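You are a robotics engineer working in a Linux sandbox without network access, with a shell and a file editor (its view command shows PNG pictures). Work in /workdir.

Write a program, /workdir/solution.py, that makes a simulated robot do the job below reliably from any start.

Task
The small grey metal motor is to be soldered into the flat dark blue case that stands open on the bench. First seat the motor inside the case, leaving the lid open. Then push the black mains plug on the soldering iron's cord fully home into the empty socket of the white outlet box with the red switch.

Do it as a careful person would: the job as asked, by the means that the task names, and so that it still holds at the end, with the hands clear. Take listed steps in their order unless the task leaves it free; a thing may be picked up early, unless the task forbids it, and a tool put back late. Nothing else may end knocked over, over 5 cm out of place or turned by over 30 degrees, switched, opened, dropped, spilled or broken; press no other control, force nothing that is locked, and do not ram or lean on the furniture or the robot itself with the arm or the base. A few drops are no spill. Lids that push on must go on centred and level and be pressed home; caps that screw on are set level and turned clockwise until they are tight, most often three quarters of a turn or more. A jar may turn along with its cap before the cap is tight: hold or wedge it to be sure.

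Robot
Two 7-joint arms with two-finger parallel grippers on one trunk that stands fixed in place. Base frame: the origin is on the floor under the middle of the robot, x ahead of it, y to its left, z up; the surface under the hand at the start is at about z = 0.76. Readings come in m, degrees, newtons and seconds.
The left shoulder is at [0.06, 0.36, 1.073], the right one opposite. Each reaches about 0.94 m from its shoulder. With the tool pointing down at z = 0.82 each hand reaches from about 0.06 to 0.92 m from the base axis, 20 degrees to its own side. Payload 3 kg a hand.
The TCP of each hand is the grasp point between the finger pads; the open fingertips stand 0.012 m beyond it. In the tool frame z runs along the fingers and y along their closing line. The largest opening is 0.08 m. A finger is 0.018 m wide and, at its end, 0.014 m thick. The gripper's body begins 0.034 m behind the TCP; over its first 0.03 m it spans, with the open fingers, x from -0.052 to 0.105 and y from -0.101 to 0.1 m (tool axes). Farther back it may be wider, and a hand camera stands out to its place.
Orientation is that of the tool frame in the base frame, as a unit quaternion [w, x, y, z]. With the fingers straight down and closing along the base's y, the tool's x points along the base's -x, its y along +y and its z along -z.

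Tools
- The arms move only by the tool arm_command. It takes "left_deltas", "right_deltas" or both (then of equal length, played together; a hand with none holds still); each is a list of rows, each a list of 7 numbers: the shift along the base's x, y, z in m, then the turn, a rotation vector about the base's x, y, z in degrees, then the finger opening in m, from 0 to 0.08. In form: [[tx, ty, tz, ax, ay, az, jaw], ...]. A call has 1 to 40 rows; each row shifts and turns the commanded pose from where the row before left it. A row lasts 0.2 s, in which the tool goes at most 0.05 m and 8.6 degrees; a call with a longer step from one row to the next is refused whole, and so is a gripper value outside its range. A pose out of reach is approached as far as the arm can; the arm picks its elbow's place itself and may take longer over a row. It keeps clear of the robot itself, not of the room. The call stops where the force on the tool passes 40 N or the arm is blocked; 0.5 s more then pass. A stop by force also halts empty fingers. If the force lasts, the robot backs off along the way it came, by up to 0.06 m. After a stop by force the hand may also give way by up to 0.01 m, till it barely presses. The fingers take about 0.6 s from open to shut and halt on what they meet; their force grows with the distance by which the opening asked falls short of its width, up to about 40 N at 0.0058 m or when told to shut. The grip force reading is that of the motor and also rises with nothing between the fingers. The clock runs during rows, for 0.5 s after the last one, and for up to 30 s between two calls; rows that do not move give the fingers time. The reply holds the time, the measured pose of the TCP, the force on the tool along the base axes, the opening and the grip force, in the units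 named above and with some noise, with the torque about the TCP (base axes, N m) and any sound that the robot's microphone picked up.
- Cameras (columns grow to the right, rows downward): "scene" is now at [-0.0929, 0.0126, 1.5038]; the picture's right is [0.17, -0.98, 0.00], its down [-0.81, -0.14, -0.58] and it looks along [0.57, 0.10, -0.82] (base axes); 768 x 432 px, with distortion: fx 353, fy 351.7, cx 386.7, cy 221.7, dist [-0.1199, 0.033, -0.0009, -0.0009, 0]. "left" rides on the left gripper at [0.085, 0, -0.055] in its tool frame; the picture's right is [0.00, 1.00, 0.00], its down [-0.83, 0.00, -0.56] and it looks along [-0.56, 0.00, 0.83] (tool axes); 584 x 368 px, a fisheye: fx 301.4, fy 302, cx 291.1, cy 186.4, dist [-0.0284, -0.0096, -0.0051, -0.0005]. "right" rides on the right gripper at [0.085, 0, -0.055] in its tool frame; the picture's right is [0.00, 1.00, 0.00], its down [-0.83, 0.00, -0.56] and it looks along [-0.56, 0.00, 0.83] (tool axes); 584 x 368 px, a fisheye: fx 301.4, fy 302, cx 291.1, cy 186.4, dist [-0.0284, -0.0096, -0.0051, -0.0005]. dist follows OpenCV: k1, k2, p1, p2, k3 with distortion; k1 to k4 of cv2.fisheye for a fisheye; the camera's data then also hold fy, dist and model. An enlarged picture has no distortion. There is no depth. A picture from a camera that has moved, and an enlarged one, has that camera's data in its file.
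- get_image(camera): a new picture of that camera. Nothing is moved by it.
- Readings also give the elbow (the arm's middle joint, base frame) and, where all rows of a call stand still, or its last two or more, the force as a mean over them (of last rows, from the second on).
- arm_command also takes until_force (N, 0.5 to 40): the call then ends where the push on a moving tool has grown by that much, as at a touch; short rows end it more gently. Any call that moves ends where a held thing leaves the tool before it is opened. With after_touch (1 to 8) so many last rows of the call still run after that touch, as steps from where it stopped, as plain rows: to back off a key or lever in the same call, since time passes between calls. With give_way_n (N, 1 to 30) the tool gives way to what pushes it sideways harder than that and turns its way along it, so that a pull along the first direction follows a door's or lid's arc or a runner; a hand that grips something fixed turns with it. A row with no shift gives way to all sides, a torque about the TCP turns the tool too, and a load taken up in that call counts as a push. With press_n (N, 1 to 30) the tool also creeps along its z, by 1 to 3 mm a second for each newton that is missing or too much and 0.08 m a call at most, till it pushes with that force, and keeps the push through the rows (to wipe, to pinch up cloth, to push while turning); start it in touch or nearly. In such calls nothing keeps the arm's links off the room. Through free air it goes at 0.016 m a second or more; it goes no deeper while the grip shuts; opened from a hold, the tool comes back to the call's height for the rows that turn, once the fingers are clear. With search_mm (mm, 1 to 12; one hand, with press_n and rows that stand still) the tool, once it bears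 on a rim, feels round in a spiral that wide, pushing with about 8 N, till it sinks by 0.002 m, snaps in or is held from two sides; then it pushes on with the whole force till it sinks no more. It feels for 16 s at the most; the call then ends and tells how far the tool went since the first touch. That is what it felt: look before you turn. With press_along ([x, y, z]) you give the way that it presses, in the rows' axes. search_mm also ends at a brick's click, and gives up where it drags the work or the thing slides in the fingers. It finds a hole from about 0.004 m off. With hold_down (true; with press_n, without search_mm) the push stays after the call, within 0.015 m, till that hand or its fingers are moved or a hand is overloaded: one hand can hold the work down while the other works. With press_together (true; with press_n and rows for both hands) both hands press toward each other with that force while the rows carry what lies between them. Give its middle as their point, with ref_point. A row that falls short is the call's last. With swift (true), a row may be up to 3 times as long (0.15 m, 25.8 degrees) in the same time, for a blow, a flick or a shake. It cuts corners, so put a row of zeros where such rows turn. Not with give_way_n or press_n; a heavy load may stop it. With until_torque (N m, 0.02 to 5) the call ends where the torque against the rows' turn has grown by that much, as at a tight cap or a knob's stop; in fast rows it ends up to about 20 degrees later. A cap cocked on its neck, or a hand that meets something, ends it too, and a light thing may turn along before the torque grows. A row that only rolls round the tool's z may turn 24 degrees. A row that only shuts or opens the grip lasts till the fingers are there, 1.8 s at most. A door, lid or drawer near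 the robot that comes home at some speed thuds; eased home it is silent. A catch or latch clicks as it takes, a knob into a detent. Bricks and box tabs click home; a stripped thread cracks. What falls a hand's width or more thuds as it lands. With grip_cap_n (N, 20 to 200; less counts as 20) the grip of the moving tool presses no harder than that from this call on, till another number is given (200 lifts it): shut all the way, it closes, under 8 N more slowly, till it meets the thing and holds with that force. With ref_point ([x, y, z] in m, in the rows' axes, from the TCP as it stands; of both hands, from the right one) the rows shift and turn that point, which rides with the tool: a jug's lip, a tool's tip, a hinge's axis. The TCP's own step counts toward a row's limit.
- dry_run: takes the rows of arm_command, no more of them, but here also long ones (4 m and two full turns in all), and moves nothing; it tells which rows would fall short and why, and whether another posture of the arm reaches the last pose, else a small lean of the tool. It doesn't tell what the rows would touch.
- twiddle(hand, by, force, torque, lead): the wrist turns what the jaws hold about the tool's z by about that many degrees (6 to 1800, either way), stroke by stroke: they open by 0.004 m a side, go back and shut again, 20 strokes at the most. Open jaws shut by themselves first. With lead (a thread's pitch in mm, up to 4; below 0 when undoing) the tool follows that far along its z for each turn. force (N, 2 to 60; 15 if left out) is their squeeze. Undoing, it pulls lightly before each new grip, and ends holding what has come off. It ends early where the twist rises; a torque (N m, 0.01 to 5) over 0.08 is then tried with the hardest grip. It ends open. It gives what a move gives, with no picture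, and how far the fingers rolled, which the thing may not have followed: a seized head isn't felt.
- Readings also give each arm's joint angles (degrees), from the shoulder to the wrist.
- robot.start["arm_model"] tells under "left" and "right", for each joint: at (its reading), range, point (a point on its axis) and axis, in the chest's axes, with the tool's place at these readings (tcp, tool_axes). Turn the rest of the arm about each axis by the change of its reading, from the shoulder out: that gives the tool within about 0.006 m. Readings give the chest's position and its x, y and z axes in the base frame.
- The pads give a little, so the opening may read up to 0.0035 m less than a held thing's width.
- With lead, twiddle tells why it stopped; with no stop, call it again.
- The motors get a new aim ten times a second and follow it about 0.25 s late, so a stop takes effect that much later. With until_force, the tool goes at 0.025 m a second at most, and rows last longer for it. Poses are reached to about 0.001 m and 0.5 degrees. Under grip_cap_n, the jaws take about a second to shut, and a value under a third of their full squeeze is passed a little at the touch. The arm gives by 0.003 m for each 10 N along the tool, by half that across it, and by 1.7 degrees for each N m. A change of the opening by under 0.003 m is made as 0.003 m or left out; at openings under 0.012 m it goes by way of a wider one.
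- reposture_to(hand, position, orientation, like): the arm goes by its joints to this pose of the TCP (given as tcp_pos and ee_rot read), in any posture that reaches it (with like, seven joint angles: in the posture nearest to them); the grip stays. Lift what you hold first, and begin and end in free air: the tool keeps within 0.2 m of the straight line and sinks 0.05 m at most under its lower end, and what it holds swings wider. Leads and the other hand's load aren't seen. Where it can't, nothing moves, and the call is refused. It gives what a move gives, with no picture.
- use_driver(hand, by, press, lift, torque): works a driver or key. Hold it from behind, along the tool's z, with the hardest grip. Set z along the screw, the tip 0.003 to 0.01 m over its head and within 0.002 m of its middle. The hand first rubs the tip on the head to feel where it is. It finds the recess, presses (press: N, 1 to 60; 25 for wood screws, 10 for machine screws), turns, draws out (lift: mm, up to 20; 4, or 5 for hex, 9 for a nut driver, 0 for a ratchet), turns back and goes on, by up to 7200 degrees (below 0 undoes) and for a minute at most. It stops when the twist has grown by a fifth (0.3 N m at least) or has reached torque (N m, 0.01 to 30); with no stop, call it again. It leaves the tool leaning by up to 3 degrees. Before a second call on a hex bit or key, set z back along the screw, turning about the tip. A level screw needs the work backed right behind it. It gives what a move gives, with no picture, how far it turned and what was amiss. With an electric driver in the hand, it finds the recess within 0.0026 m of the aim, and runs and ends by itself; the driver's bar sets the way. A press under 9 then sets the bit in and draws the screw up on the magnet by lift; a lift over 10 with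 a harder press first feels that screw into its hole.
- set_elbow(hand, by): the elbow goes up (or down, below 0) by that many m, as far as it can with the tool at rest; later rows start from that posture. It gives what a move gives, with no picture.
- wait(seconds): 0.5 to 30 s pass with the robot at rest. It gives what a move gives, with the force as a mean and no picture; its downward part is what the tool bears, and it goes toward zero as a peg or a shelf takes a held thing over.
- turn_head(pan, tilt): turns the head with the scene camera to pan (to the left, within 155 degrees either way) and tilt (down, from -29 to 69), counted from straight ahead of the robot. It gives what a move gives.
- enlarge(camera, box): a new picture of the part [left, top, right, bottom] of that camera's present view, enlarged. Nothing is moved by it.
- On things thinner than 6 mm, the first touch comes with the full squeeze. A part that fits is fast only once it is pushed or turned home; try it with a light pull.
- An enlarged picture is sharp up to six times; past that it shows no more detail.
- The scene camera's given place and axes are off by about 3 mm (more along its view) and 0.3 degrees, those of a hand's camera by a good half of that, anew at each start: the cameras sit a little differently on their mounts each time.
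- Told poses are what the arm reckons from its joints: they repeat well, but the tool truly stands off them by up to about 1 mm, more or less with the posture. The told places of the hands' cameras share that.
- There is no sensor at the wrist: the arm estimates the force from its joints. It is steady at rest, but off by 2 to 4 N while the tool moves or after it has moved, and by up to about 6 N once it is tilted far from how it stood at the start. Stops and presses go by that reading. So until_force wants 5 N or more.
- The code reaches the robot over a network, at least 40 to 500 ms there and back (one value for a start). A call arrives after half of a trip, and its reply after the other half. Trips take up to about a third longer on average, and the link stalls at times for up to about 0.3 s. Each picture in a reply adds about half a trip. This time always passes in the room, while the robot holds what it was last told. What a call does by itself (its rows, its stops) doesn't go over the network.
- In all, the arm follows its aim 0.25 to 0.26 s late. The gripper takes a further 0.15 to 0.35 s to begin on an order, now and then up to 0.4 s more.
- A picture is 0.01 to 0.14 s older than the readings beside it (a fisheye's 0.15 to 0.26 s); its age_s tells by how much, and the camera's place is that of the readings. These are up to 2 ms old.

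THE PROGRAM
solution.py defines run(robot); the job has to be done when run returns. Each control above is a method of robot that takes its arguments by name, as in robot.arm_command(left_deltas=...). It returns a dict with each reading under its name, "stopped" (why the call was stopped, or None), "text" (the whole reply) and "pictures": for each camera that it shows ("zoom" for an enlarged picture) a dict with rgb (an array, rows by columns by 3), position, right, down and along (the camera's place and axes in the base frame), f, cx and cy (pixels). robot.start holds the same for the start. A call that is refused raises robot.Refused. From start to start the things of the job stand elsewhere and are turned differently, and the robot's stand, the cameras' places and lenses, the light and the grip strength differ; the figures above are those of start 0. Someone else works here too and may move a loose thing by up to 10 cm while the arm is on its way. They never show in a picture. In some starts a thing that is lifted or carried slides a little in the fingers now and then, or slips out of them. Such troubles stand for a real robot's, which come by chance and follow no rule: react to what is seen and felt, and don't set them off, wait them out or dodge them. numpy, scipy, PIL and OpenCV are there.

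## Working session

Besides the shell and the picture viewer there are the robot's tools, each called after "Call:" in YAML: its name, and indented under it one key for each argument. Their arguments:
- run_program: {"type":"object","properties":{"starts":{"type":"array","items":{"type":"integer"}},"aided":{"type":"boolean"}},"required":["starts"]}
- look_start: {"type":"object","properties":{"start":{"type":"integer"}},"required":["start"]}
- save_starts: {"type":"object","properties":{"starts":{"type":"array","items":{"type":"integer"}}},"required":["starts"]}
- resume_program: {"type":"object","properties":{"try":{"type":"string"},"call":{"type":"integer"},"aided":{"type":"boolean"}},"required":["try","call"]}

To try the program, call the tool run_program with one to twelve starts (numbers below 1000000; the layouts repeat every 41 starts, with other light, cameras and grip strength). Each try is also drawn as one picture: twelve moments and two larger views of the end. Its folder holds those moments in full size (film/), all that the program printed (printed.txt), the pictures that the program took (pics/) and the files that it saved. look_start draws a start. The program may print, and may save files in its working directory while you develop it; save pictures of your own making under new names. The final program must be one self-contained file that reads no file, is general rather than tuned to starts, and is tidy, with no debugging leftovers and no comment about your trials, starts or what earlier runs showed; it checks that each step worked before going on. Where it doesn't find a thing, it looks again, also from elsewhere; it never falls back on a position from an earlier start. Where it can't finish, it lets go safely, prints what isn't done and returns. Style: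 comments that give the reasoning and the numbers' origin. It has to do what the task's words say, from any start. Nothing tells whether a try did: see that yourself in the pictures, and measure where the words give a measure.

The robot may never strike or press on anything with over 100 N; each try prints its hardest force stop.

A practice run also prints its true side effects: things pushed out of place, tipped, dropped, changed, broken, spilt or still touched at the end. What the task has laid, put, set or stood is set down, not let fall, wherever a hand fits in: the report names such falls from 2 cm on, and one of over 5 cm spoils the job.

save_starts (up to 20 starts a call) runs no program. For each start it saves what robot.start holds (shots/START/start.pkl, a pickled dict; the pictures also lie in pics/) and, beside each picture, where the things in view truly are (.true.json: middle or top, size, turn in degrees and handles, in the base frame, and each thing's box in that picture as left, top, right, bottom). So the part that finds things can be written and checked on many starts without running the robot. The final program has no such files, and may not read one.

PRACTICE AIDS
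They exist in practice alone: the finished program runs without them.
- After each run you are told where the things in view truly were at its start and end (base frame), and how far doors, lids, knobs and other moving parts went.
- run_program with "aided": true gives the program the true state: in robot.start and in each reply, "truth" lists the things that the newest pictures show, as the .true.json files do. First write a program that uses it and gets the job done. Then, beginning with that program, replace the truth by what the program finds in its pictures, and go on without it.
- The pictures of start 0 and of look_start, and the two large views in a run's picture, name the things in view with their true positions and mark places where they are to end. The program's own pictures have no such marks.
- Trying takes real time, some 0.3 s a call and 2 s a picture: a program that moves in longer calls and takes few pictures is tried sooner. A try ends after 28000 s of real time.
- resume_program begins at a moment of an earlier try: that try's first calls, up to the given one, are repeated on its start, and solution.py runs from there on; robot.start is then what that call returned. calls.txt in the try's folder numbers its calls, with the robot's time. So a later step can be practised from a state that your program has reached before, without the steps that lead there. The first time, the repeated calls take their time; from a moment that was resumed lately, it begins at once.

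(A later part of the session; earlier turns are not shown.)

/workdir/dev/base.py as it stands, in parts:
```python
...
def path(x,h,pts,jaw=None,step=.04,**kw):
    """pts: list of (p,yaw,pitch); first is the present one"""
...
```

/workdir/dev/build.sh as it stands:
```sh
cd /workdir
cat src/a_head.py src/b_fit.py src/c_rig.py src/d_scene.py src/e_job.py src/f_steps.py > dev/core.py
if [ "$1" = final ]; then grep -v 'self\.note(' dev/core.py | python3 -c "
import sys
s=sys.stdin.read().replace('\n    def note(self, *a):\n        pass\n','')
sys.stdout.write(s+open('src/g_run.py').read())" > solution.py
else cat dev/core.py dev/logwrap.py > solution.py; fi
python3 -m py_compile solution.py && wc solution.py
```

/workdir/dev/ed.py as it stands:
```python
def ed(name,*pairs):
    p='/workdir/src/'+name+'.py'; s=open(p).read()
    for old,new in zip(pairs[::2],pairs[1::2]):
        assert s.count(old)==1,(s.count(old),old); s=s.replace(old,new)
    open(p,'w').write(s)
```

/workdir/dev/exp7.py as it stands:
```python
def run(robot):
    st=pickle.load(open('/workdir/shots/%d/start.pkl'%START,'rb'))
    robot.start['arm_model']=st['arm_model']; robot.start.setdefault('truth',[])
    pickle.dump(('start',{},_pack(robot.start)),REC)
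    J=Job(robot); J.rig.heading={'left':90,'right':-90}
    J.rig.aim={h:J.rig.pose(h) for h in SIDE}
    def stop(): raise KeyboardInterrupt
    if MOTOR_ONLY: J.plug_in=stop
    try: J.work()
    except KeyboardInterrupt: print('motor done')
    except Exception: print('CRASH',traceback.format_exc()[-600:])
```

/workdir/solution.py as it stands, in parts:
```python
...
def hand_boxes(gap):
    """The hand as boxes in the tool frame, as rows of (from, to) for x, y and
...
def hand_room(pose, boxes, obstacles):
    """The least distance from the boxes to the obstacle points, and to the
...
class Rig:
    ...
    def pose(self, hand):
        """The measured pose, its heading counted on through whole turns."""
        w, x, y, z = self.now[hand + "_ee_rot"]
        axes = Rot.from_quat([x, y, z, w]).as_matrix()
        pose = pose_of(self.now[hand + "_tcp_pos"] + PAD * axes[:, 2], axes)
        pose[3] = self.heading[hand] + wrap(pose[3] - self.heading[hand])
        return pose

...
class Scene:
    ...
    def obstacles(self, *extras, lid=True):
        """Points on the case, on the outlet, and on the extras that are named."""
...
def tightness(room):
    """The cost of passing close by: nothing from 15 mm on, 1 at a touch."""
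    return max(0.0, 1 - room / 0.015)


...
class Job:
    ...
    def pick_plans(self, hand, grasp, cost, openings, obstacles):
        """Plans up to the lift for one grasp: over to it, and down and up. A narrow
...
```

View /workdir/runs/079_start226/film.png

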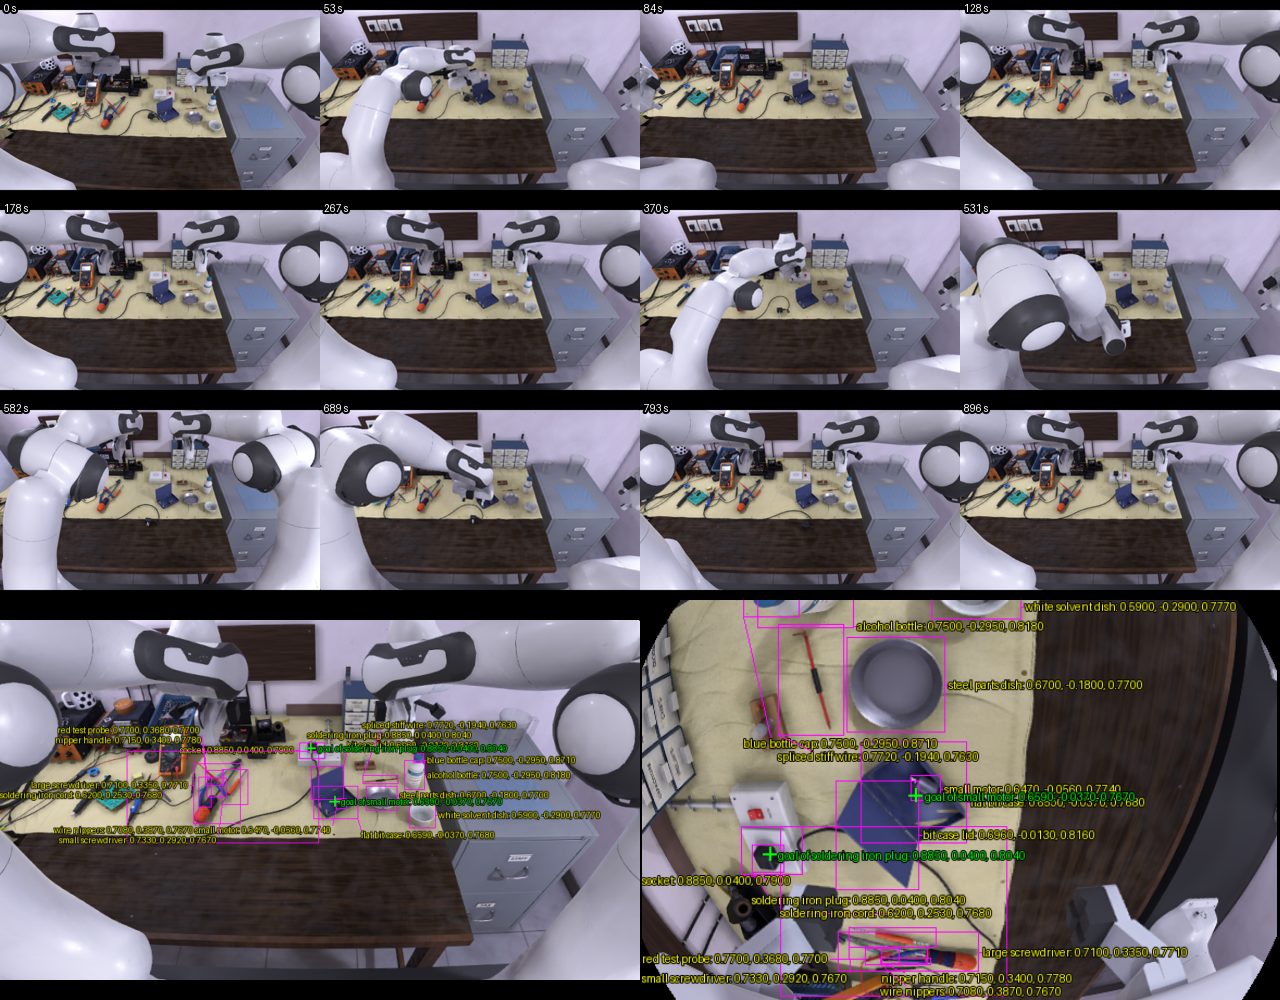

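```bash
cd /workdir && cat src/d_scene.py
```

```text
# --------------------------------------------------------------- the scene

# How the plug sits in the hand: its pins' tips in the tool frame, from the
# pads, and the hand's pitch at which the pins point straight down.
Held = namedtuple("Held", "tips pitch")

# How far off a first guess may be, and how much of a thing's outline must show.
# A thing matches by 0.67 to 0.98, a dark tool by 0.5 and seldom by up to 0.66.
# The motor in the case is fainter, as it mirrors the blue.
SPREAD = {"case": np.array([0.03, 0.03, 20, 10]),
          "motor": np.array([0.01, 0.01, 0.01, 40, 0.01, 6]),
          "plug": np.array([0.01, 0.01, 0.01, 30, 12, 12])}
SURE_MATCH, GOOD_MATCH, FAIR_MATCH, FAINT_MATCH = 0.72, 0.62, 0.5, 0.3
# A hand's camera may sit 5 mm off. That error turns with the hand, so a thing
# that lies still can seem to shift by twice as much, and by the arm's error on top.
SEEMING_SHIFT = 0.014
# The ways to lie, as (roll, tilt): on the pins, leaning, on each face.
POSTURES = {"motor": [(0, 0), (0, 90)],
            "plug": [(0, 0), (0, -50), (0, 30), (0, -90), (90, 0), (-90, 0), (180, 0)]}


def grid(low, high, step, z):
    xs, ys = (np.arange(a, b, step) for a, b in zip(low, high))
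    return np.stack(np.meshgrid(xs, ys, [z], indexing="ij"), -1)[:, :, 0]


def peaks(score, spots, count):
    tops = (score == ndimage.maximum_filter(score, 9)) & (score > 0)
    return spots[tops][np.argsort(-score[tops])[:count]]


def mat_tint(picture):
    """The mat's redness and blueness: it is the bright part of the bench."""
    spots = grid((0.3, -0.3), (0.9, 0.3), 0.005, BENCH)
    colours = np.array([sample_image(picture, image, spots) for image in log_colours(picture["rgb"])])
    return np.median(colours[1:, colours[0] > np.nanpercentile(colours[0], 65)], axis=1).astype(np.float32)


def find_holes(shot, near, reach):
    """The socket (x, y, z, yaw) and the spacing that its two holes seem to have,
    or None. On a map of the plate they are round dark spots 5.4 mm wide."""
    cell = 0.00025
    spots = grid(near[:2] - reach, near[:2] + reach, cell, PLATE_TOP)
    light = np.nan_to_num(shot.at(shot.light, spots), nan=9)
    dark = ndimage.grey_closing(light, round(0.009 / cell) | 1) - light > 0.5
    _, _, boxes, middles = cv2.connectedComponentsWithStats(dark.astype(np.uint8))
    sides, filled = boxes[:, 2:4] * cell, boxes[:, 4] / boxes[:, 2:4].prod(1)
    holes = spots[0, 0, :2] + cell * middles[((sides > 0.0035) & (sides < 0.009)).all(1) & (filled > 0.6), ::-1]
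    for a, b in itertools.permutations(holes, 2):
        if b[1] > a[1] and abs(np.linalg.norm(b - a) - PIN_SPACING) < 0.002:
            return np.r_[(a + b) / 2, PLATE_TOP, bearing(b - a) - 90], np.linalg.norm(b - a)
    return None


class Scene:
    """What the cameras tell of the bench."""

    def __init__(self, rig):
        self.rig, self.tints, self.close_shots = rig, {}, {}
        self.expected = {}      # where the motor and the plug were last seen, put or lost
        self.released_at = {}   # where they were last put or lost, which is surer
        self.first_seen = {}
        self.doubted = []       # places where one of them seemed to be, to no avail
        self.case_doubted = np.full(2, np.inf)
        self.head = self.head_error = None
        self.socket = self.socket_surveyed = self.case = self.motor = self.plug = None
        self.cord = self.clutter = np.zeros((0, 3))

    # ---- taking pictures

    def shot(self, camera, picture, target):
        """The task puts a hand's camera some 2 mm off, and the head's 3 mm and
        0.3 degrees. That turn is taken out as soon as it is known."""
        if camera == "scene" and self.head_error is not None:
            picture = dict(picture, **{axis: self.head_error @ picture[axis] for axis in ("right", "down", "along")})
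        if camera not in self.tints:
            self.tints[camera] = mat_tint(picture)
        poses = {hand: self.rig.pose(hand) for hand in SIDE}
        hands = [(tool_point(pose), tool_axes(pose), hand_boxes(self.rig.gap(hand))) for hand, pose in poses.items()]
        return Shot(camera, picture, self.tints[camera], target, hands, 0.004 if camera == "scene" else 0.002)

    def look(self, camera, target):
        return self.shot(camera, self.rig.picture(camera), target)

    def enlarge(self, shot, target, radius):
        """What lies round the target, enlarged; the shot itself if it isn't in it."""
        size, middle = np.array(shot.light.shape[::-1]) - 1, project(shot.picture, target)
        if not ((middle > 0) & (middle < size)).all():
            return shot
        half = np.minimum(max(40, shot.picture["f"] * radius / np.linalg.norm(target - shot.eye)), size / 2)
        middle = np.clip(middle, half, size - half)
        box = np.r_[middle - half, middle + half].astype(int).tolist()
        return self.shot(shot.camera, self.rig.call("enlarge", camera=shot.camera, box=box)["pictures"]["zoom"], target)

    # ---- what is known to stand on the bench

    def at_outlet(self, place):
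        """A point given from the middle of the socket's face, x away from the robot."""
        return self.socket[:3] + np.array(place) @ turn("z", self.socket[3]).T

    def in_case(self, points):
        return off_case(self.case, points) < 0

    def floor(self, points):
        """The height of what lies under the points; at the socket, of the holes' ends."""
        off = np.abs(points[..., :2] - self.socket[:2]).max(-1)
        on_plate = PLATE_TOP - PIN_LENGTH * (off < 0.006)
        return np.where(off < PLATE_HALF, on_plate, BENCH + CASE_FLOOR * self.in_case(points))

    def blocks(self, thing):
        """What may hide a thing; the things are found in this order."""
        blocks = [block(self.at_outlet(OUTLET_MIDDLE), turn("z", self.socket[3]), OUTLET),
                  block(self.at_outlet(UP * -0.008), turn("z", self.socket[3]), np.array([0.08, 0.08, 0.01]))]
        if thing == "case":
            return blocks
        case, axes = self.case, turn("z", self.case[2])
        blocks.append(block(on_lid(case, np.zeros(3)), axes @ turn("y", -case[3]), LID))
        for outward in np.r_[np.eye(3)[:2], -np.eye(3)[:2]]:
            blocks.append(block(on_case(case, (outward + UP) * CASE / 2), axes, CASE * (outward == 0)))
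        for name, size in (("plug", PLUG), ("motor", MOTOR)):
            if thing == name:
                break
            if (pose := getattr(self, name)) is not None:
                blocks.append(block(pose[:3], thing_axes(pose), size))
        return blocks

    def obstacles(self, *extras, lid=True):
        """Points on the case, on the outlet, and on the extras that are named."""
        points = [wall_skin(self.case), self.at_outlet(box_skin(OUTLET, 0.01) + OUTLET_MIDDLE)]
        points += [lid_skin(self.case)] * lid
        for name in extras:
            thing = getattr(self, name)
            if name in ("cord", "clutter"):
                points.append(thing)
            elif thing is not None:
                points.append(thing[:3] + box_skin(PLUG if name == "plug" else MOTOR) @ thing_axes(thing).T)
        return np.concatenate(points)

    def round_case(self):
        """Points on what stands round the case; its own lid leans out by 7 mm."""
        points = self.obstacles("motor", "plug", "clutter")
        return points[off_case(self.case, points) > 0.012]

    # ---- finding things

    def find_socket(self):
        """The switch is red with white round it; the holes lie next to it. The head
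        looks at the far part of the bench, and to either side if need be."""
        spots = grid((0.5, -0.6), (1.15, 0.6), 0.003, PLATE_TOP)
        for pan in (0, -20, 20):
            self.rig.call("turn_head", pan=pan, tilt=46)
            whole = self.look("scene", np.array([0.85, 0, PLATE_TOP]))
            white = (np.abs(whole.cool - 0.27) < 0.15) & (whole.light > np.median(whole.light))
            red, white = (np.nan_to_num(whole.at(image * 1.0, spots)) for image in (whole.red > 0.5, white))
            for switch in peaks(ndimage.gaussian_filter(red, 1.5) * ndimage.gaussian_filter(white, 6), spots, 4):
                found = find_holes(self.enlarge(whole, switch, 0.08), switch, SWITCH_OFFSET + 0.03)
                if found and abs(np.linalg.norm(found[0][:3] - switch) - SWITCH_OFFSET) < 0.015:
                    self.socket, self.head = found[0], whole.eye
                    return
        raise Setback("the outlet isn't to be seen")

    def align_head(self, shots):
        """The hands' cameras place the socket better than the head's, which tells
        how that one is turned."""
        found = [find_holes(self.enlarge(shot, self.socket[:3], 0.05), self.socket, 0.035) for shot in shots]
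        if any(found):
            before, self.socket = self.socket, np.mean([holes[0] for holes in found if holes], axis=0)
            sights = unit(np.array([before, self.socket])[:, :3] - self.head)
            self.head_error = Rot.from_rotvec(np.cross(*sights)).as_matrix()

    def likely_places(self, thing, shots):
        """Where the shots agree on a blot of the thing's colour and size."""
        radius, height = {"case": (0.045, 0.012), "plug": (0.018, 0.026), "motor": (0.011, 0.012)}[thing]
        spots = grid((0.2, -0.5), (self.socket[0] + 0.08, 0.5), 0.003, BENCH)
        spots[..., 2] = height + (BENCH if thing == "case" else self.floor(spots))
        total, views = np.zeros((2, *spots.shape[:2]))
        for shot in shots:
            values = shot.at((shot.cool > 0.5) * 1.0 if thing == "case" else shot.looks[thing], spots)
            seen = np.isfinite(values) & ~shot.hidden(spots, self.blocks(thing))
            total, views = total + np.where(seen, values, 0), views + seen
        inner, outer = (ndimage.gaussian_filter(total / (views + 0.5), share * radius / 0.003) for share in (0.55, 1.3))
        return peaks(inner - outer, spots, 2 if thing == "case" else 8)

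    def starts(self, thing, place):
        """Poses to try at a place: each posture at rest there, turned all round."""
        if thing == "case":
            return [np.r_[place[:2], yaw, lid] for lid in (LID_OPEN, 50) for yaw in range(0, 360, 20)]
        poses = np.array([np.r_[place[:2], 0, yaw, posture]
                          for posture in POSTURES[thing] for yaw in range(0, 360, 45)])
        poses[:, 2] = self.floor(place) - np.concatenate(convex_parts(thing, poses), 1)[..., 2].min(1)
        return poses

    def refit(self, thing, pose, shots, windows):
        floor = None if thing == "case" else self.floor(pose)
        return fit(thing, pose, SPREAD[thing], shots, self.blocks(thing), windows, floor)

    def best_fit(self, thing, starts, shots, windows):
        rough = sorted((self.refit(thing, start, shots, windows) for start in starts), key=Fit.worth)
        return max((self.refit(thing, found.pose, shots, FINE) for found in rough[-5:]), key=Fit.worth)

    def released(self, thing, place):
        self.expected[thing] = self.released_at[thing] = place[:3]

    def doubts(self, pose):
        return sum(spacing(pose, place) < 0.03 for place in self.doubted)

    def merit(self, thing, found):
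        """Above 0 if enough of the outline is in view, and enough of that matches.
        More is asked of a single view, and the farther the place is from where the
        thing left the hand: a fall takes it 0.2 m at most."""
        needed = FAIR_MATCH if thing == "case" else GOOD_MATCH
        if thing in self.released_at:
            needed = FAIR_MATCH + min(0.33, 0.7 * spacing(found.pose, self.released_at[thing]))
        if found.views < 2:
            needed = max(needed, SURE_MATCH)
        if thing == "motor" and self.in_case(found.pose):
            needed = FAINT_MATCH
        if thing != "case":
            needed += 0.05 * min(self.doubts(found.pose), 4)       # a clear match still beats any tool
        return min(found.match - needed, 10 * (found.seen - 0.06))

    def guesses(self, thing, wide):
        """Places to look at, the most promising first."""
        if thing in self.expected:
            yield np.r_[self.expected[thing][:2], self.floor(self.expected[thing]) + 0.02]
        rough = [max((self.refit(thing, start, wide, COARSE) for start in self.starts(thing, place)[:3]), key=Fit.worth)
                 for place in self.likely_places(thing, wide)]
        for found in sorted(rough, key=lambda found: -self.merit(thing, found))[:4]:
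            yield found.pose[:3]

    def find(self, thing, whole, wide):
        """The motor's or the plug's pose from enlarged shots of the guesses, or None."""
        best, pose = 0, None
        for guess in self.guesses(thing, wide):
            close = [self.enlarge(shot, guess, 0.06) for shot in whole]
            found = self.best_fit(thing, self.starts(thing, guess), close, COARSE)
            if self.merit(thing, found) > best:
                best, pose, self.close_shots[thing] = self.merit(thing, found), found.pose, close
            if best > 0.15:
                break
        if pose is not None:
            self.expected[thing] = pose[:3]
            self.first_seen.setdefault(thing, pose[:3])
        return pose

    def survey(self, plug_wanted):
        """Place everything from the head's and both hands' cameras. Returns the
        name of a thing that is needed and wasn't found, or None."""
        self.close_shots = {}
        middle = np.array([self.socket[0] - 0.3, self.socket[1], BENCH])
        whole = [self.look(hand, middle) for hand in SIDE]
        if self.case is None and self.head_error is None:
            self.align_head(whole)
            self.socket_surveyed = self.socket
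        self.socket = self.socket_surveyed      # placed from here, it shares its error with the plug
        whole.append(self.look("scene", middle))
        wide = [*whole[:2], self.enlarge(whole[2], middle, 0.33)]
        starts = [start for place in self.likely_places("case", wide) for start in self.starts("case", place)]
        found = starts and self.best_fit("case", starts, wide, BROAD + COARSE)
        if not found or self.merit("case", found) < 0:
            return "case"
        inside = "motor" not in self.expected or self.in_case(self.expected["motor"])
        self.case = found.pose
        self.plug = self.find("plug", whole, wide)
        if inside and self.case[3] < 70:
            # The lid now covers the motor's place, so it is looked for once that is up again.
            self.motor = np.r_[on_case(self.case, UP * (CASE_FLOOR + MOTOR_RADIUS)), self.case[2], 0, 0]
            self.expected["motor"] = self.motor[:3]
        else:
            self.motor = self.find("motor", whole, wide)
        self.map_the_rest(wide)
        return "motor" if self.motor is None else "plug" if plug_wanted and self.plug is None else None

    def carve(self, cells, shots, marks, slack):
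        """Which cells two shots see marked and none sees clear, give or take the
        slack. Where a known thing is in the line of sight, a shot has no say."""
        known = self.blocks("rest") + [block(on_case(self.case, np.zeros(3)), turn("z", self.case[2]), CASE)]
        widths = [round(2 * slack * shot.looseness / shot.pixel) | 1 for shot in shots]
        values = np.array([shot.at(ndimage.maximum_filter(marked * 1.0, width), cells)
                           for shot, marked, width in zip(shots, marks, widths)])
        taken = (values > 0.5).sum(0) >= 2
        values = np.where([shot.hidden(2 * cells[taken] - shot.eye, known) for shot in shots], np.nan, values[:, taken])
        taken[taken] = ((values > 0.5).sum(0) >= 2) & ~(values <= 0.5).any(0)
        return taken

    def map_the_rest(self, shots):
        """Clutter is what isn't bench-coloured, stands on the bench and is 15 mm
        wide or more. The cord is what is dark and grey, and lies apart from that."""
        cells = np.stack([grid((0.3, -0.45), (self.socket[0] + 0.2, 0.45), 0.005, BENCH + z)
                          for z in np.arange(0.003, 0.13, 0.007)], 2)
        foreign = [(shot.cool > 0.24) | (np.abs(shot.red - 0.1) > 0.27) | (shot.shade > 0.9) for shot in shots]
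        solid = self.carve(cells, shots, foreign, 0.5)
        solid = np.logical_and.accumulate(ndimage.binary_opening(solid, np.ones((3, 3, 1))), axis=2)
        self.clutter = cells[solid & ~ndimage.binary_erosion(solid) & (np.indices(solid.shape).sum(0) % 2 == 0)]
        low, grey = cells[:, :, :6], [(shot.looks["plug"] > 0.22) & (shot.shade > 0.35) for shot in shots]
        beside_clutter = ndimage.binary_dilation(solid[:, :, :1], np.ones((7, 7, 1)))
        self.cord = low[self.carve(low, shots, grey, 1.2) & ~beside_clutter]

    # ---- looking again

    def moved(self, thing, shot):
        """Whether a shot that has enough of the thing's place in view shows it gone
        or shifted. The case is often seen only in part, and then fits more loosely."""
        known = getattr(self, thing)
        found = self.refit(thing, known, [shot], COARSE)
        before, after = np.concatenate(convex_parts(thing, np.array([known, found.pose])), 1)
        shifts = np.linalg.norm(after - before, axis=1).mean() > SEEMING_SHIFT
        if thing == "case":
            return found.seen > 0.25 and (found.match < FAINT_MATCH or (found.match > SURE_MATCH and shifts))
        return found.seen > 0.04 and (found.match < FAINT_MATCH or shifts)

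    def confirm(self, hand, thing=None):
        """Raise a setback if the hand's camera shows the thing or the case moved. A case
        that seemed moved before, but was found in the same place, isn't doubted again."""
        shot = self.look(hand, self.rig.pose(hand)[:3] - UP * 0.03)
        if thing and self.moved(thing, shot):
            raise Setback(f"the {thing} isn't where it was")
        if spacing(self.case, self.case_doubted) > 0.005 and self.moved("case", shot):
            self.case_doubted = self.case[:2]
            raise Setback("the case isn't where it was")

    def look_closely(self, hand, thing):
        """Add a close shot from the hand to those that the thing was placed by."""
        known = getattr(self, thing)
        shot = self.enlarge(self.look(hand, known[:3]), known[:3], 0.05)
        found = self.refit(thing, known, [shot], COARSE)
        needed = FAINT_MATCH if self.in_case(known) else FAIR_MATCH
        if found.seen > 0.04 and (found.match < needed or spacing(found.pose, known) > SEEMING_SHIFT):
            raise Setback(f"the {thing} isn't where it was")
        self.close_shots[thing].append(shot)
        starts = [known, known + [0, 0, 0, 180, 0, 0]] if thing == "motor" else [known]
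        setattr(self, thing, self.best_fit(thing, starts, self.close_shots[thing], COARSE).pose)

    def plug_at_hand(self, hand, starts):
        """The plug's pose as this hand's camera sees it; the other hand's camera,
        from the side, adds the tilt."""
        middle = starts[0][:3]
        shots = [self.enlarge(self.look(camera, middle), middle, 0.05) for camera in (hand, other(hand))]
        shots[0].looseness, shots[1].looseness = 0.0001, 0.004
        spread, blocks = np.array([0.008, 0.003, 0.008, 2, 2, 15]), self.blocks("plug")
        found = max((fit("plug", start, spread, shots, blocks, COARSE + FINE) for start in starts), key=Fit.worth)
        if found.match < FAINT_MATCH:
            raise Setback("the plug isn't to be seen at the fingers")
        return found.pose

    def held_plug(self, hand):
        """How the plug sits in the hand."""
        pose = self.rig.pose(hand)
        middle = pose[:3] + tool_axes(pose) @ [0.008, 0, 0.004]
        plug = self.plug_at_hand(hand, [np.r_[middle, pose[3], 0, tilt] for tilt in range(-20, 76, 10)])
        pins = thing_axes(plug) @ TIPS
        tilt = np.degrees(np.arctan2(pins @ level(pose[3]), -pins[2]))
        return Held(tool_axes(pose).T @ (plug[:3] + pins - pose[:3]), pose[4] - tilt)

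    def place_socket(self, hand):
        """Place the socket anew, in depth too, by the camera that sees the plug in
        the fingers: that camera's own error then drops out. False if it can't."""
        shot = self.enlarge(self.look(hand, self.socket[:3]), self.socket[:3], 0.03)
        if holes := find_holes(shot, self.socket, 0.02):
            self.socket = np.r_[shot.eye + (holes[0][:3] - shot.eye) * PIN_SPACING / holes[1], holes[0][3]]
        return holes is not None

    def plug_standing(self, depth):
        return np.r_[self.at_outlet(-TIPS - UP * depth), self.socket[3], 0, 0]

    def plug_depth(self, hand):
        """How deep the pins are in the socket."""
        starts = [self.plug_standing(depth) for depth in (0.005, 0.011, 0.017)]
        return self.plug_standing(0)[2] - self.plug_at_hand(hand, starts)[2]

    # ---- what follows from it

    def motor_in_case(self):
        """Lying on the floor, its middle is 15 mm over the bench; on the rim, 22 or more."""
        return self.in_case(self.motor) and self.motor[2] < BENCH + 0.0205

    def motor_on_end(self):
        return abs(thing_axes(self.motor)[2, 0]) > np.sin(np.radians(45))

    def plug_by_motor(self):
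        """Whether the plug lies within the wide hand's span of the motor."""
        return self.plug is not None and not self.plug_in_socket() and spacing(self.plug, self.motor) < 0.12

    def plug_toppled(self):
        """Whether it has rolled sideways by more than the 25 degrees that the wide hand can follow."""
        return abs(thing_axes(self.plug)[2, 1]) > np.sin(np.radians(25))

    def plug_in_socket(self):
        return self.plug is not None and np.abs(self.plug - self.plug_standing(PIN_LENGTH))[:3].max() < 0.007

    def along_cord(self):
        """The place 0.18 m along the cord from the plug, traced in steps of 2 cm;
        straight on where it doesn't show."""
        place, heading = self.plug[:2], bearing(-thing_axes(self.plug)[:, 0])
        for _ in range(9):
            ahead = place + 0.03 * level(heading)[:2]
            near = self.cord[np.linalg.norm(self.cord[:, :2] - ahead, axis=1) < 0.025, :2]
            heading = bearing(np.r_[near, [ahead]].mean(0) - place)
            place = place + 0.02 * level(heading)[:2]
        return place

    def cord_bearing(self, pose):
        """The pose's bearing from the case, counted on along the cord. That comes from the
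        left, and passes the case in front or behind; from behind it may come right round."""
        angle, offsets = bearing(pose[:2] - self.case[:2]), self.cord[:, :2] - self.case[:2]
        far, off_ahead = np.linalg.norm(offsets, axis=1), np.abs(bearing(offsets))
        if abs(angle) > 135:
            return angle % 360 - 360 * (((far < 0.12) & (off_ahead < 45)).sum() > 6)
        near = off_ahead[far < 0.17]
        return angle + 360 * (angle < 0 and (near > 150).sum() > max(8, (near < 30).sum()))
```

```bash
cd /workdir && cat src/e_job.py src/c_rig.py; cat dev/ed.py
```

```text
# ---------------------------------------------------------------- planning

# A leg is a route, the boxes that travel along it, and the room it must have.
# A plan's first leg leads over the thing, its second down to it and up again.
# One that only moves the thing aside tells at what pitch to let it go.
Leg = namedtuple("Leg", "route boxes least")
Plan = namedtuple("Plan", "cost hand opening legs grasp aside", defaults=[None])
OutletWay = namedtuple("OutletWay", "waiting arc before route")
CLOSE, CLEAR = 0.002, 0.010     # least room next to a thing, and on the way
HOVER = BENCH + 0.15            # the fingertips then pass 4 cm over the lid
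CARRY = BENCH + 0.13            # lower, as a thing may slip out
SKIM = BENCH + 0.055            # for the motor, which would bounce far; over all but the lid
PITCHES = (-30, -20, -10, 0, 15, 30, 45)        # further back, the camera meets the bench
ALONG_LID = (0, -25, 25, 180, 155, 205)         # headings from the case's at which the wide hand passes the lid
MOTOR_AHEAD = 0.004             # pads off the motor's middle: more room at the lid

# A box in the tool frame round each thing, however it is held, and the gaps that
# the fingers may read on it: its widths, less the 3.5 mm that the pads give.
LOADS = {"motor": np.array([[(-0.022, 0.022), (-0.012, 0.012), (-0.010, 0.020)]]),
         "plug": np.array([[(-0.035, 0.035), (-0.018, 0.018), (-0.015, 0.040)]])}
GAPS = {"motor": (0.017, 0.036), "plug": (0.031, 0.0368)}
# The plug gets the full grip. The motor is light and round, and might shoot out of a hard one.
GRIPS = {"motor": 20, "plug": 200}


def windings(pose, hand):
    """The pose with each count of whole turns that the wrist, helped by the
    arm, might manage; the model has the last word."""
    for turns in range(-2, 3):
        heading = wrap(pose[3]) + 360 * turns
        if -110 < heading * SIDE[hand] < 310:
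            yield np.r_[pose[:3], heading, pose[4:]]


def apart(pose, goal):
    """How far two poses differ, 5 degrees counting as 0.01 m."""
    return np.linalg.norm((pose - goal) * [1, 1, 1, 0.002, 0.002, 0.002])


def tightness(room):
    """The cost of passing close by: nothing from 15 mm on, 1 at a touch."""
    return max(0.0, 1 - room / 0.015)


def way_out(pose, boxes, obstacles, case):
    """The best of a few ways out of a grasp: its room, and two shifts from the
    pose. The first keeps the thing between the fingers until they are past it.
    Leaning away from the lid is preferred near it, as that keeps the cord off it."""
    lid, (_, across, along) = lid_skin(case), tool_axes(pose).T
    away = pose[:3] - lid[np.linalg.norm(lid - pose[:3], axis=1).argmin()]
    ways = [UP, -along, unit(UP + 0.45 * unit(away * [1, 1, 0]))]
    if np.linalg.norm(away) < 0.08:
        ways.reverse()
    choices = []
    for rank, way in enumerate(ways):
        free = 0.03 * unit(way - (way @ across) * across)
        shifts = [0 * free, free / 2, free, free + 0.02 * way, free + 0.04 * way, free + 0.06 * way]
        room = min(hand_room(shifted(pose, shift), boxes, obstacles) for shift in shifts)
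        choices.append((min(room, 0.015) - 0.001 * rank, room, free, shifts[-1]))
    return max(choices, key=lambda choice: choice[0])[1:]


def pad_lift(pitch):
    """How high the pads' middle must be for the lowest corner of the 18 mm
    pads to stay 3 mm over what the thing lies on."""
    angle = np.radians(abs(pitch))
    return 0.009 * (np.cos(angle) + np.sin(angle)) + 0.003


def held_as(tips, pitch):
    """The hold on an upright plug whose tips lie there from the pads."""
    return Held(pitched(pitch).T @ tips, pitch)


def swung(held, pitch):
    """The hold after the plug has swung between the pads to that pitch."""
    return Held(turn("y", held.pitch - pitch) @ held.tips, pitch)


# --------------------------------------------------------------- the robot

class Rig:
    """The robot's controls in terms of poses and routes."""

    def __init__(self, robot):
        self.robot = robot
        self.now = robot.start
        chest = np.array(robot.start["chest position"])
        self.models = {h: ArmModel(robot.start["arm_model"][h], chest, side) for h, side in SIDE.items()}
        self.heading = {h: 180.0 * side for h, side in SIDE.items()}
        self.jaw = dict.fromkeys(SIDE, 0.08)
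        self.aim = {h: self.pose(h) for h in SIDE}       # the commanded poses
        self.snapped = False

    def call(self, control, **arguments):
        try:
            reply = getattr(self.robot, control)(**arguments)
        except self.robot.Refused as refusal:
            raise Setback(f"{control} was refused: {refusal}") from None
        if "left_tcp_pos" in reply:
            self.now = reply
        self.snapped |= "snap" in reply["text"]
        return reply

    def pose(self, hand):
        """The measured pose, its heading counted on through whole turns."""
        w, x, y, z = self.now[hand + "_ee_rot"]
        axes = Rot.from_quat([x, y, z, w]).as_matrix()
        pose = pose_of(self.now[hand + "_tcp_pos"] + PAD * axes[:, 2], axes)
        pose[3] = self.heading[hand] + wrap(pose[3] - self.heading[hand])
        return pose

    def joints(self, hand):
        return np.array(self.now[hand + "_joint angles"])

    def load(self, hand):
        """The force on the tool and the torque about the TCP, as two rows."""
        return np.array([self.now[hand + "_contact_force"], self.now[hand + "_moment"]])

    def gap(self, hand):
        return self.now[hand + "_finger_gap"]

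    def rows(self, hand, poses):
        axes = tool_axes(poses)
        turns = np.degrees(Rot.from_matrix(axes[1:] @ axes[:-1].swapaxes(1, 2)).as_rotvec())
        return np.c_[np.diff(tool_point(poses), axis=0), turns, np.full(len(turns), self.jaw[hand])].tolist()

    def move(self, hand, route, speed=0.2, touch=None):
        """Follow the route from the measured pose, which also takes out what the
        last move fell short. With touch (N), stop at a contact and say so. A row
        lasts 0.2 s and may turn 8.6 degrees; a call takes 40 of them."""
        route = [self.pose(hand), *route]
        poses = np.r_[[route[0]], sample(route, 0.2 * speed, min(7.0, 60 * speed))]
        for first in range(0, len(poses) - 1, 40):
            part = poses[first:first + 41]
            limit = {"until_force": touch} if touch else {}
            reply = self.call("arm_command", **{hand + "_deltas": self.rows(hand, part)}, **limit)
            self.heading[hand] = (part[:, 3].min() + part[:, 3].max()) / 2
            reached = self.pose(hand)
            self.heading[hand], self.aim[hand] = reached[3], reached
            if touch and "as much as was asked" in (reply["stopped"] or ""):
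                return True
            if reply["stopped"]:
                raise Setback(reply["stopped"])
            if np.linalg.norm((reached - part[-1]) * [1, 1, 1, 0.003, 0.003, 0.003]) > 0.02:
                raise Setback("the hand fell short of its goal")
        return False

    def settle(self, hand, pose):
        """Go to the pose, and correct until it is met within half a millimetre."""
        for _ in range(3):
            self.move(hand, [pose, pose], speed=0.04)
            if np.linalg.norm((self.pose(hand) - pose)[:3]) < 0.0005:
                break

    def nudge(self, hand, change):
        """Change the commanded pose slowly, in contact, and wait for the force."""
        goal = self.aim[hand] + change
        poses = np.r_[[self.aim[hand]], sample([self.aim[hand], goal], 0.003, 1.0), [goal, goal]]
        reply = self.call("arm_command", **{hand + "_deltas": self.rows(hand, poses)})
        self.aim[hand] = self.pose(hand) if reply["stopped"] else goal

    def unload(self, hand):
        """Take the commanded pose back to where the hand is. A hand that lets
        go while it presses would leap onto what lies under it."""
        for _ in range(3):
            give = self.pose(hand) - self.aim[hand]
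            if np.linalg.norm(give[:3]) < 0.0015:
                break
            self.nudge(hand, give)

    def grip(self, hand, opening, force=200):
        self.jaw[hand] = opening
        self.call("arm_command", **{hand + "_deltas": [[0] * 6 + [opening]]}, grip_cap_n=force)
        return self.gap(hand)

    def swing(self, hand, pose):
        """Go to a pose by the joints, which also unwinds the arm."""
        x, y, z, w = Rot.from_matrix(tool_axes(pose)).as_quat()
        self.call("reposture_to", hand=hand, position=tool_point(pose).tolist(), orientation=[w, x, y, z],
                  like=self.models[hand].posture(pose).tolist())
        self.heading[hand], self.aim[hand] = pose[3], pose

    def can_follow(self, hand, route):
        """The robot's own word on a route; it also knows where its body is."""
        route = [self.pose(hand), *route]
        poses = np.r_[[route[0]], sample(route, 0.3, 45)]
        reply = self.call("dry_run", **{hand + "_deltas": self.rows(hand, poses)[:40]})
        return "would fall short" not in reply["text"]

    def picture(self, camera):
        return self.call("get_image", camera=camera)["pictures"][camera]


def ed(name,*pairs):
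    p='/workdir/src/'+name+'.py'; s=open(p).read()
    for old,new in zip(pairs[::2],pairs[1::2]):
        assert s.count(old)==1,(s.count(old),old); s=s.replace(old,new)
    open(p,'w').write(s)
```

```bash
cd /workdir && grep -n "def hand_room" -A12 src/*.py | cut -d- -f3- | head -30; python3 - <<'E'
import sys; sys.path.insert(0,'/workdir/dev')
from ed import ed
ed('f_steps','''        """To take the case by a side wall, with the hand's long side along
        the lid, and slide it to one of the first three of the places."""''','''        """To take the case by a side wall, with the hand's long side along the lid, and slide
        it to one of the first three of the places. A finger on the cord would topple the plug."""''',
'''            picks = self.pick_plans(hand, grasp, 0.004 * abs(pitch), (0.022,), obstacles)
''','''            cost = 0.004 * abs(pitch) + tightness(hand_room(grasp, hand_boxes(0.022), self.seen.obstacles("cord")))
            picks = self.pick_plans(hand, grasp, cost, (0.022,), obstacles)
''',
'''        seen.case = np.r_[middle[:2], seen.case[2] + pose[3] - grasp[3], seen.case[3]]
''','''        seen.case, seen.doubted = np.r_[middle[:2], seen.case[2] + pose[3] - grasp[3], seen.case[3]], []
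''')
E
bash dev/build.sh && (echo; echo "START=226; MOTOR_ONLY=False"; cat dev/exp7.py) >> solution.py
```

```text
src/a_head.py:273:def hand_room(pose, boxes, obstacles):
    """The least distance from the boxes to the obstacle points, and to the
    bench for all but the fingers."""
    middles, halves = boxes.mean(2), (boxes[..., 1] - boxes[..., 0]) / 2
    axes, tcp = tool_axes(pose), tool_point(pose)
    heights = tcp[2] + middles @ axes[2] - halves @ np.abs(axes[2]) - BENCH
    room = min(AMPLE, heights[:6].min())
    local = (obstacles - tcp) @ axes
    local = local[((local > boxes[..., 0].min(0) - AMPLE) & (local < boxes[..., 1].max(0) + AMPLE)).all(1)]
    if len(local):
        outside = np.abs(local[:, None] - middles) - halves
        room = min(room, (np.linalg.norm(outside.clip(0), axis=2) + outside.max(2).clip(None, 0)).min())
    return room
  2016  13259 109325 solution.py
```

Call:
resume_program:
  try: "074_start226"
  call: 45

```text
start 226: the program ran to its end; ended at 494 s after 252 calls; force stops 0; side effects: none; picture: runs/080_start226/film.png
truly, at the start (base frame, m): small motor middle [0.698, 0.089, 0.771], turned 115.0 degrees; flat bit case middle [0.694, -0.017, 0.768], turned -146.0 degrees; soldering iron plug middle [0.654, 0.091, 0.781], turned -17.0 degrees; socket middle [0.885, 0.04, 0.79], turned -90.0 degrees; blue bottle cap middle [0.75, -0.295, 0.871], turned -90.0 degrees; steel parts dish middle [0.67, -0.18, 0.77], turned -90.0 degrees; white solvent dish middle [0.59, -0.29, 0.777], turned -90.0 degrees; alcohol bottle middle [0.75, -0.295, 0.818], turned -90.0 degrees; spliced stiff wire middle [0.772, -0.194, 0.763], turned -82.0 degrees; bit case lid middle [0.73, 0.008, 0.816], turned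 to 95.0 degrees (shut 0.0, open 95.0); test lamp middle [0.84, -0.145, 0.784], turned -85.0 degrees; large screwdriver middle [0.71, 0.335, 0.771], turned -15.0 degrees; soldering iron cord middle [0.595, 0.283, 0.764]; nipper handle middle [0.715, 0.34, 0.778], turned to 29.8 degrees (shut 0.0, open 30.0); wire nippers middle [0.708, 0.387, 0.767], turned 5.0 degrees; small screwdriver middle [0.733, 0.292, 0.767], turned -18.0 degrees
truly, at the end (base frame, m): small motor middle [0.658, -0.04, 0.775], turned -31.0 degrees; flat bit case middle [0.659, -0.038, 0.768], turned -146.0 degrees; soldering iron plug middle [0.885, 0.04, 0.804], turned -90.0 degrees; socket middle [0.885, 0.04, 0.79], turned -90.0 degrees; blue bottle cap middle [0.75, -0.295, 0.871], turned -90.0 degrees; soldering iron cord middle [0.637, 0.276, 0.766]; steel parts dish middle [0.67, -0.18, 0.77], turned -90.0 degrees; large screwdriver middle [0.71, 0.335, 0.771], turned -15.0 degrees; bit case lid middle [0.696, -0.013, 0.816], turned to 95.0 degrees (shut 0.0, open 95.0); white solvent dish middle [0.59, -0.29, 0.777], turned -90.0 degrees; nipper handle middle [0.716, 0.34, 0.778], turned to 29.8 degrees (shut 0.0, open 30.0); alcohol bottle middle [0.75, -0.295, 0.818], turned -90.0 degrees; small screwdriver middle [0.733, 0.292, 0.767], turned -18.0 degrees; spliced stiff wire middle [0.772, -0.194, 0.763], turned -82.0 degrees; wire nippers middle [0.708, 0.387, 0.767], turned 5.0 degrees; red test probe middle [0.77, 0.368, 0.77], turned -138.0 degrees
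truly, parts that move: bit case lid turns from 0 (shut) to 95 (open) degrees: 95 at the start, 95 to 95 on the way, 95 at the end; nipper handle turns from 0 (shut) to 30 (open) degrees: 29.8 at the start, 29.8 to 29.8 on the way, 29.8 at the end; bench outlet switch turns from -12 (shut) to 12 (open) degrees: -12 at the start, -12 to -12 on the way, -12 at the end; tweezer leaf turns from 0 (shut) to 3 (open) degrees: 3.2 at the start, 3.2 to 3.2 on the way, 3.2 at the end; cells drawer slides from 0 (shut) to 105 (open) mm: 0 at the start, 0 to 0 on the way, 0 at the end; stand solder reel turns from -720 (shut) to 720 (open) degrees: 0 at the start, 0 to 0 on the way, 0 at the end; salvage drawer slides from 0 (shut) to 105 (open) mm: 0 at the start, 0 to 0 on the way, 0 at the end; sleeves drawer slides from 0 (shut) to 105 (open) mm: 0 at the start, 0 to 0 on the way, 0 at the end
Setback: found no way to take the motor
Setback: stopped in row 1 (left hand): the held thing left the tool; the commanded pose is now the measured one
Setback: stopped in row 6 (left hand): the held thing left the tool; the commanded pose is now the measured one
pushed {} True; Done.
```

```bash
cd /workdir && cat runs/074_start189/printed.txt | head; sed -n 36,125p runs/074_start189/calls.txt | grep -v "enlarge\|dry_run" | awk '{printf "%s:%s:%s ", $1,$2,substr($4,1,3)}'; bash dev/build.sh && (echo; echo "START=189; MOTOR_ONLY=True"; cat dev/exp7.py) >> solution.py
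```

```text
Setback: stopped in row 12 (left hand): the held thing left the tool; the commanded pose is now the measured one
Setback: stopped in row 7 (left hand): the held thing left the tool; the commanded pose is now the measured one
Setback: stopped in row 13 (left hand): the force on the tool passed its limit at 40 N (the readings are from after the stop); the commanded pose is now the measured one
Setback: stopped in row 13 (left hand): the force on the tool passed its limit at 62 N (the readings are from after the stop); the commanded pose is now the measured one
Setback: stopped in row 7 (left hand): the held thing left the tool; the commanded pose is now the measured one
Setback: the motor isn't to be seen
Setback: the motor isn't to be seen
Setback: the motor isn't to be seen
Setback: the motor isn't to be seen
Not done, as last seen: the motor isn't seated in the case; the plug isn't home in the socket
36:57.2:arm 37:58.9:arm 38:59.2:get 39:61.5:arm 40:63.6:arm 41:65.0:arm 42:68.1:arm 43:69.5:arm 44:70.7:arm 45:72.8:arm 47:79.8:arm 49:84.0:arm 50:84.3:get 51:84.7:get 52:85.2:get 64:99.7:arm 66:104.0:arm 67:106.8:rep 69:116.4:arm 70:116.7:get 73:122.2:arm 74:123.9:arm 75:124.2:get 76:126.3:arm 77:128.7:arm 78:130.0:arm 79:132.2:arm 80:133.6:arm 81:134.9:arm 82:137.3:arm 84:144.6:arm 86:148.8:arm 87:149.0:get 88:149.5:get 89:149.8:get 101:163.9:arm 102:166.5:rep 104:170.7:arm 106:178.5:arm 107:178.7:get 110:183.4:arm 111:185.2:arm 112:185.5:get 113:187.8:arm 114:189.9:arm 115:191.9:arm 117:199.1:arm 118:202.6:arm 119:203.9:arm 121:213.0:arm 122:216.6:arm 123:217.9:arm 125:226.3:arm   2016  13259 109325 solution.py
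```

Call:
resume_program:
  try: "074_start189"
  call: 86
  aided: true

```text
start 189: the program ran to its end; ended at 456 s after 170 calls; force stops 0; side effects: none; picture: runs/081_start189/film.png
truly, at the start (base frame, m): small motor middle [0.305, 0.156, 0.77], turned 113.0 degrees; flat bit case middle [0.587, 0.177, 0.768], turned -118.0 degrees; soldering iron plug middle [0.666, -0.043, 0.781], turned 45.0 degrees; socket middle [0.885, 0.04, 0.79], turned -90.0 degrees; blue bottle cap middle [0.75, -0.295, 0.871], turned -90.0 degrees; steel parts dish middle [0.67, -0.18, 0.77], turned -90.0 degrees; alcohol bottle middle [0.75, -0.295, 0.818], turned -90.0 degrees; white solvent dish middle [0.59, -0.29, 0.777], turned -90.0 degrees; bit case lid middle [0.608, 0.216, 0.816], turned to 95.0 degrees (shut 0.0, open 95.0); large screwdriver middle [0.71, 0.335, 0.771], turned -15.0 degrees; spliced stiff wire middle [0.772, -0.194, 0.763], turned -82.0 degrees; nipper handle middle [0.716, 0.34, 0.778], turned to 29.8 degrees (shut 0.0, open 30.0); wire nippers middle [0.708, 0.387, 0.767], turned 5.0 degrees; soldering iron cord middle [0.656, 0.261, 0.769]; test lamp middle [0.84, -0.145, 0.784], turned -85.0 degrees; small screwdriver middle [0.733, 0.292, 0.767], turned -18.0 degrees
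truly, at the end (base frame, m): small motor middle [0.583, 0.173, 0.775], turned -118.0 degrees; flat bit case middle [0.587, 0.177, 0.768], turned -118.0 degrees; soldering iron plug middle [0.666, -0.043, 0.781], turned 45.0 degrees; socket middle [0.885, 0.04, 0.79], turned -90.0 degrees; bit case lid middle [0.608, 0.216, 0.816], turned to 95.0 degrees (shut 0.0, open 95.0); blue bottle cap middle [0.75, -0.295, 0.871], turned -90.0 degrees; soldering iron cord middle [0.656, 0.261, 0.769]; steel parts dish middle [0.67, -0.18, 0.77], turned -90.0 degrees; large screwdriver middle [0.71, 0.335, 0.771], turned -15.0 degrees; white solvent dish middle [0.59, -0.29, 0.777], turned -90.0 degrees; nipper handle middle [0.716, 0.34, 0.778], turned to 29.8 degrees (shut 0.0, open 30.0); alcohol bottle middle [0.75, -0.295, 0.818], turned -90.0 degrees; small screwdriver middle [0.733, 0.292, 0.767], turned -18.0 degrees; wire nippers middle [0.708, 0.387, 0.767], turned 5.0 degrees; spliced stiff wire middle [0.772, -0.194, 0.763], turned -82.0 degrees; red test probe middle [0.77, 0.368, 0.77], turned -138.0 degrees
truly, parts that move: bit case lid turns from 0 (shut) to 95 (open) degrees: 95 at the start, 95 to 95 on the way, 95 at the end; nipper handle turns from 0 (shut) to 30 (open) degrees: 29.8 at the start, 29.8 to 29.8 on the way, 29.8 at the end; tweezer leaf turns from 0 (shut) to 3 (open) degrees: 3.2 at the start, 3.2 to 3.2 on the way, 3.2 at the end; bench outlet switch turns from -12 (shut) to 12 (open) degrees: -12 at the start, -12 to -12 on the way, -12 at the end
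Setback: stopped in row 14 (left hand): the held thing left the tool; the commanded pose is now the measured one
Setback: stopped in row 4 (left hand): the held thing left the tool; the commanded pose is now the measured one
motor done
```

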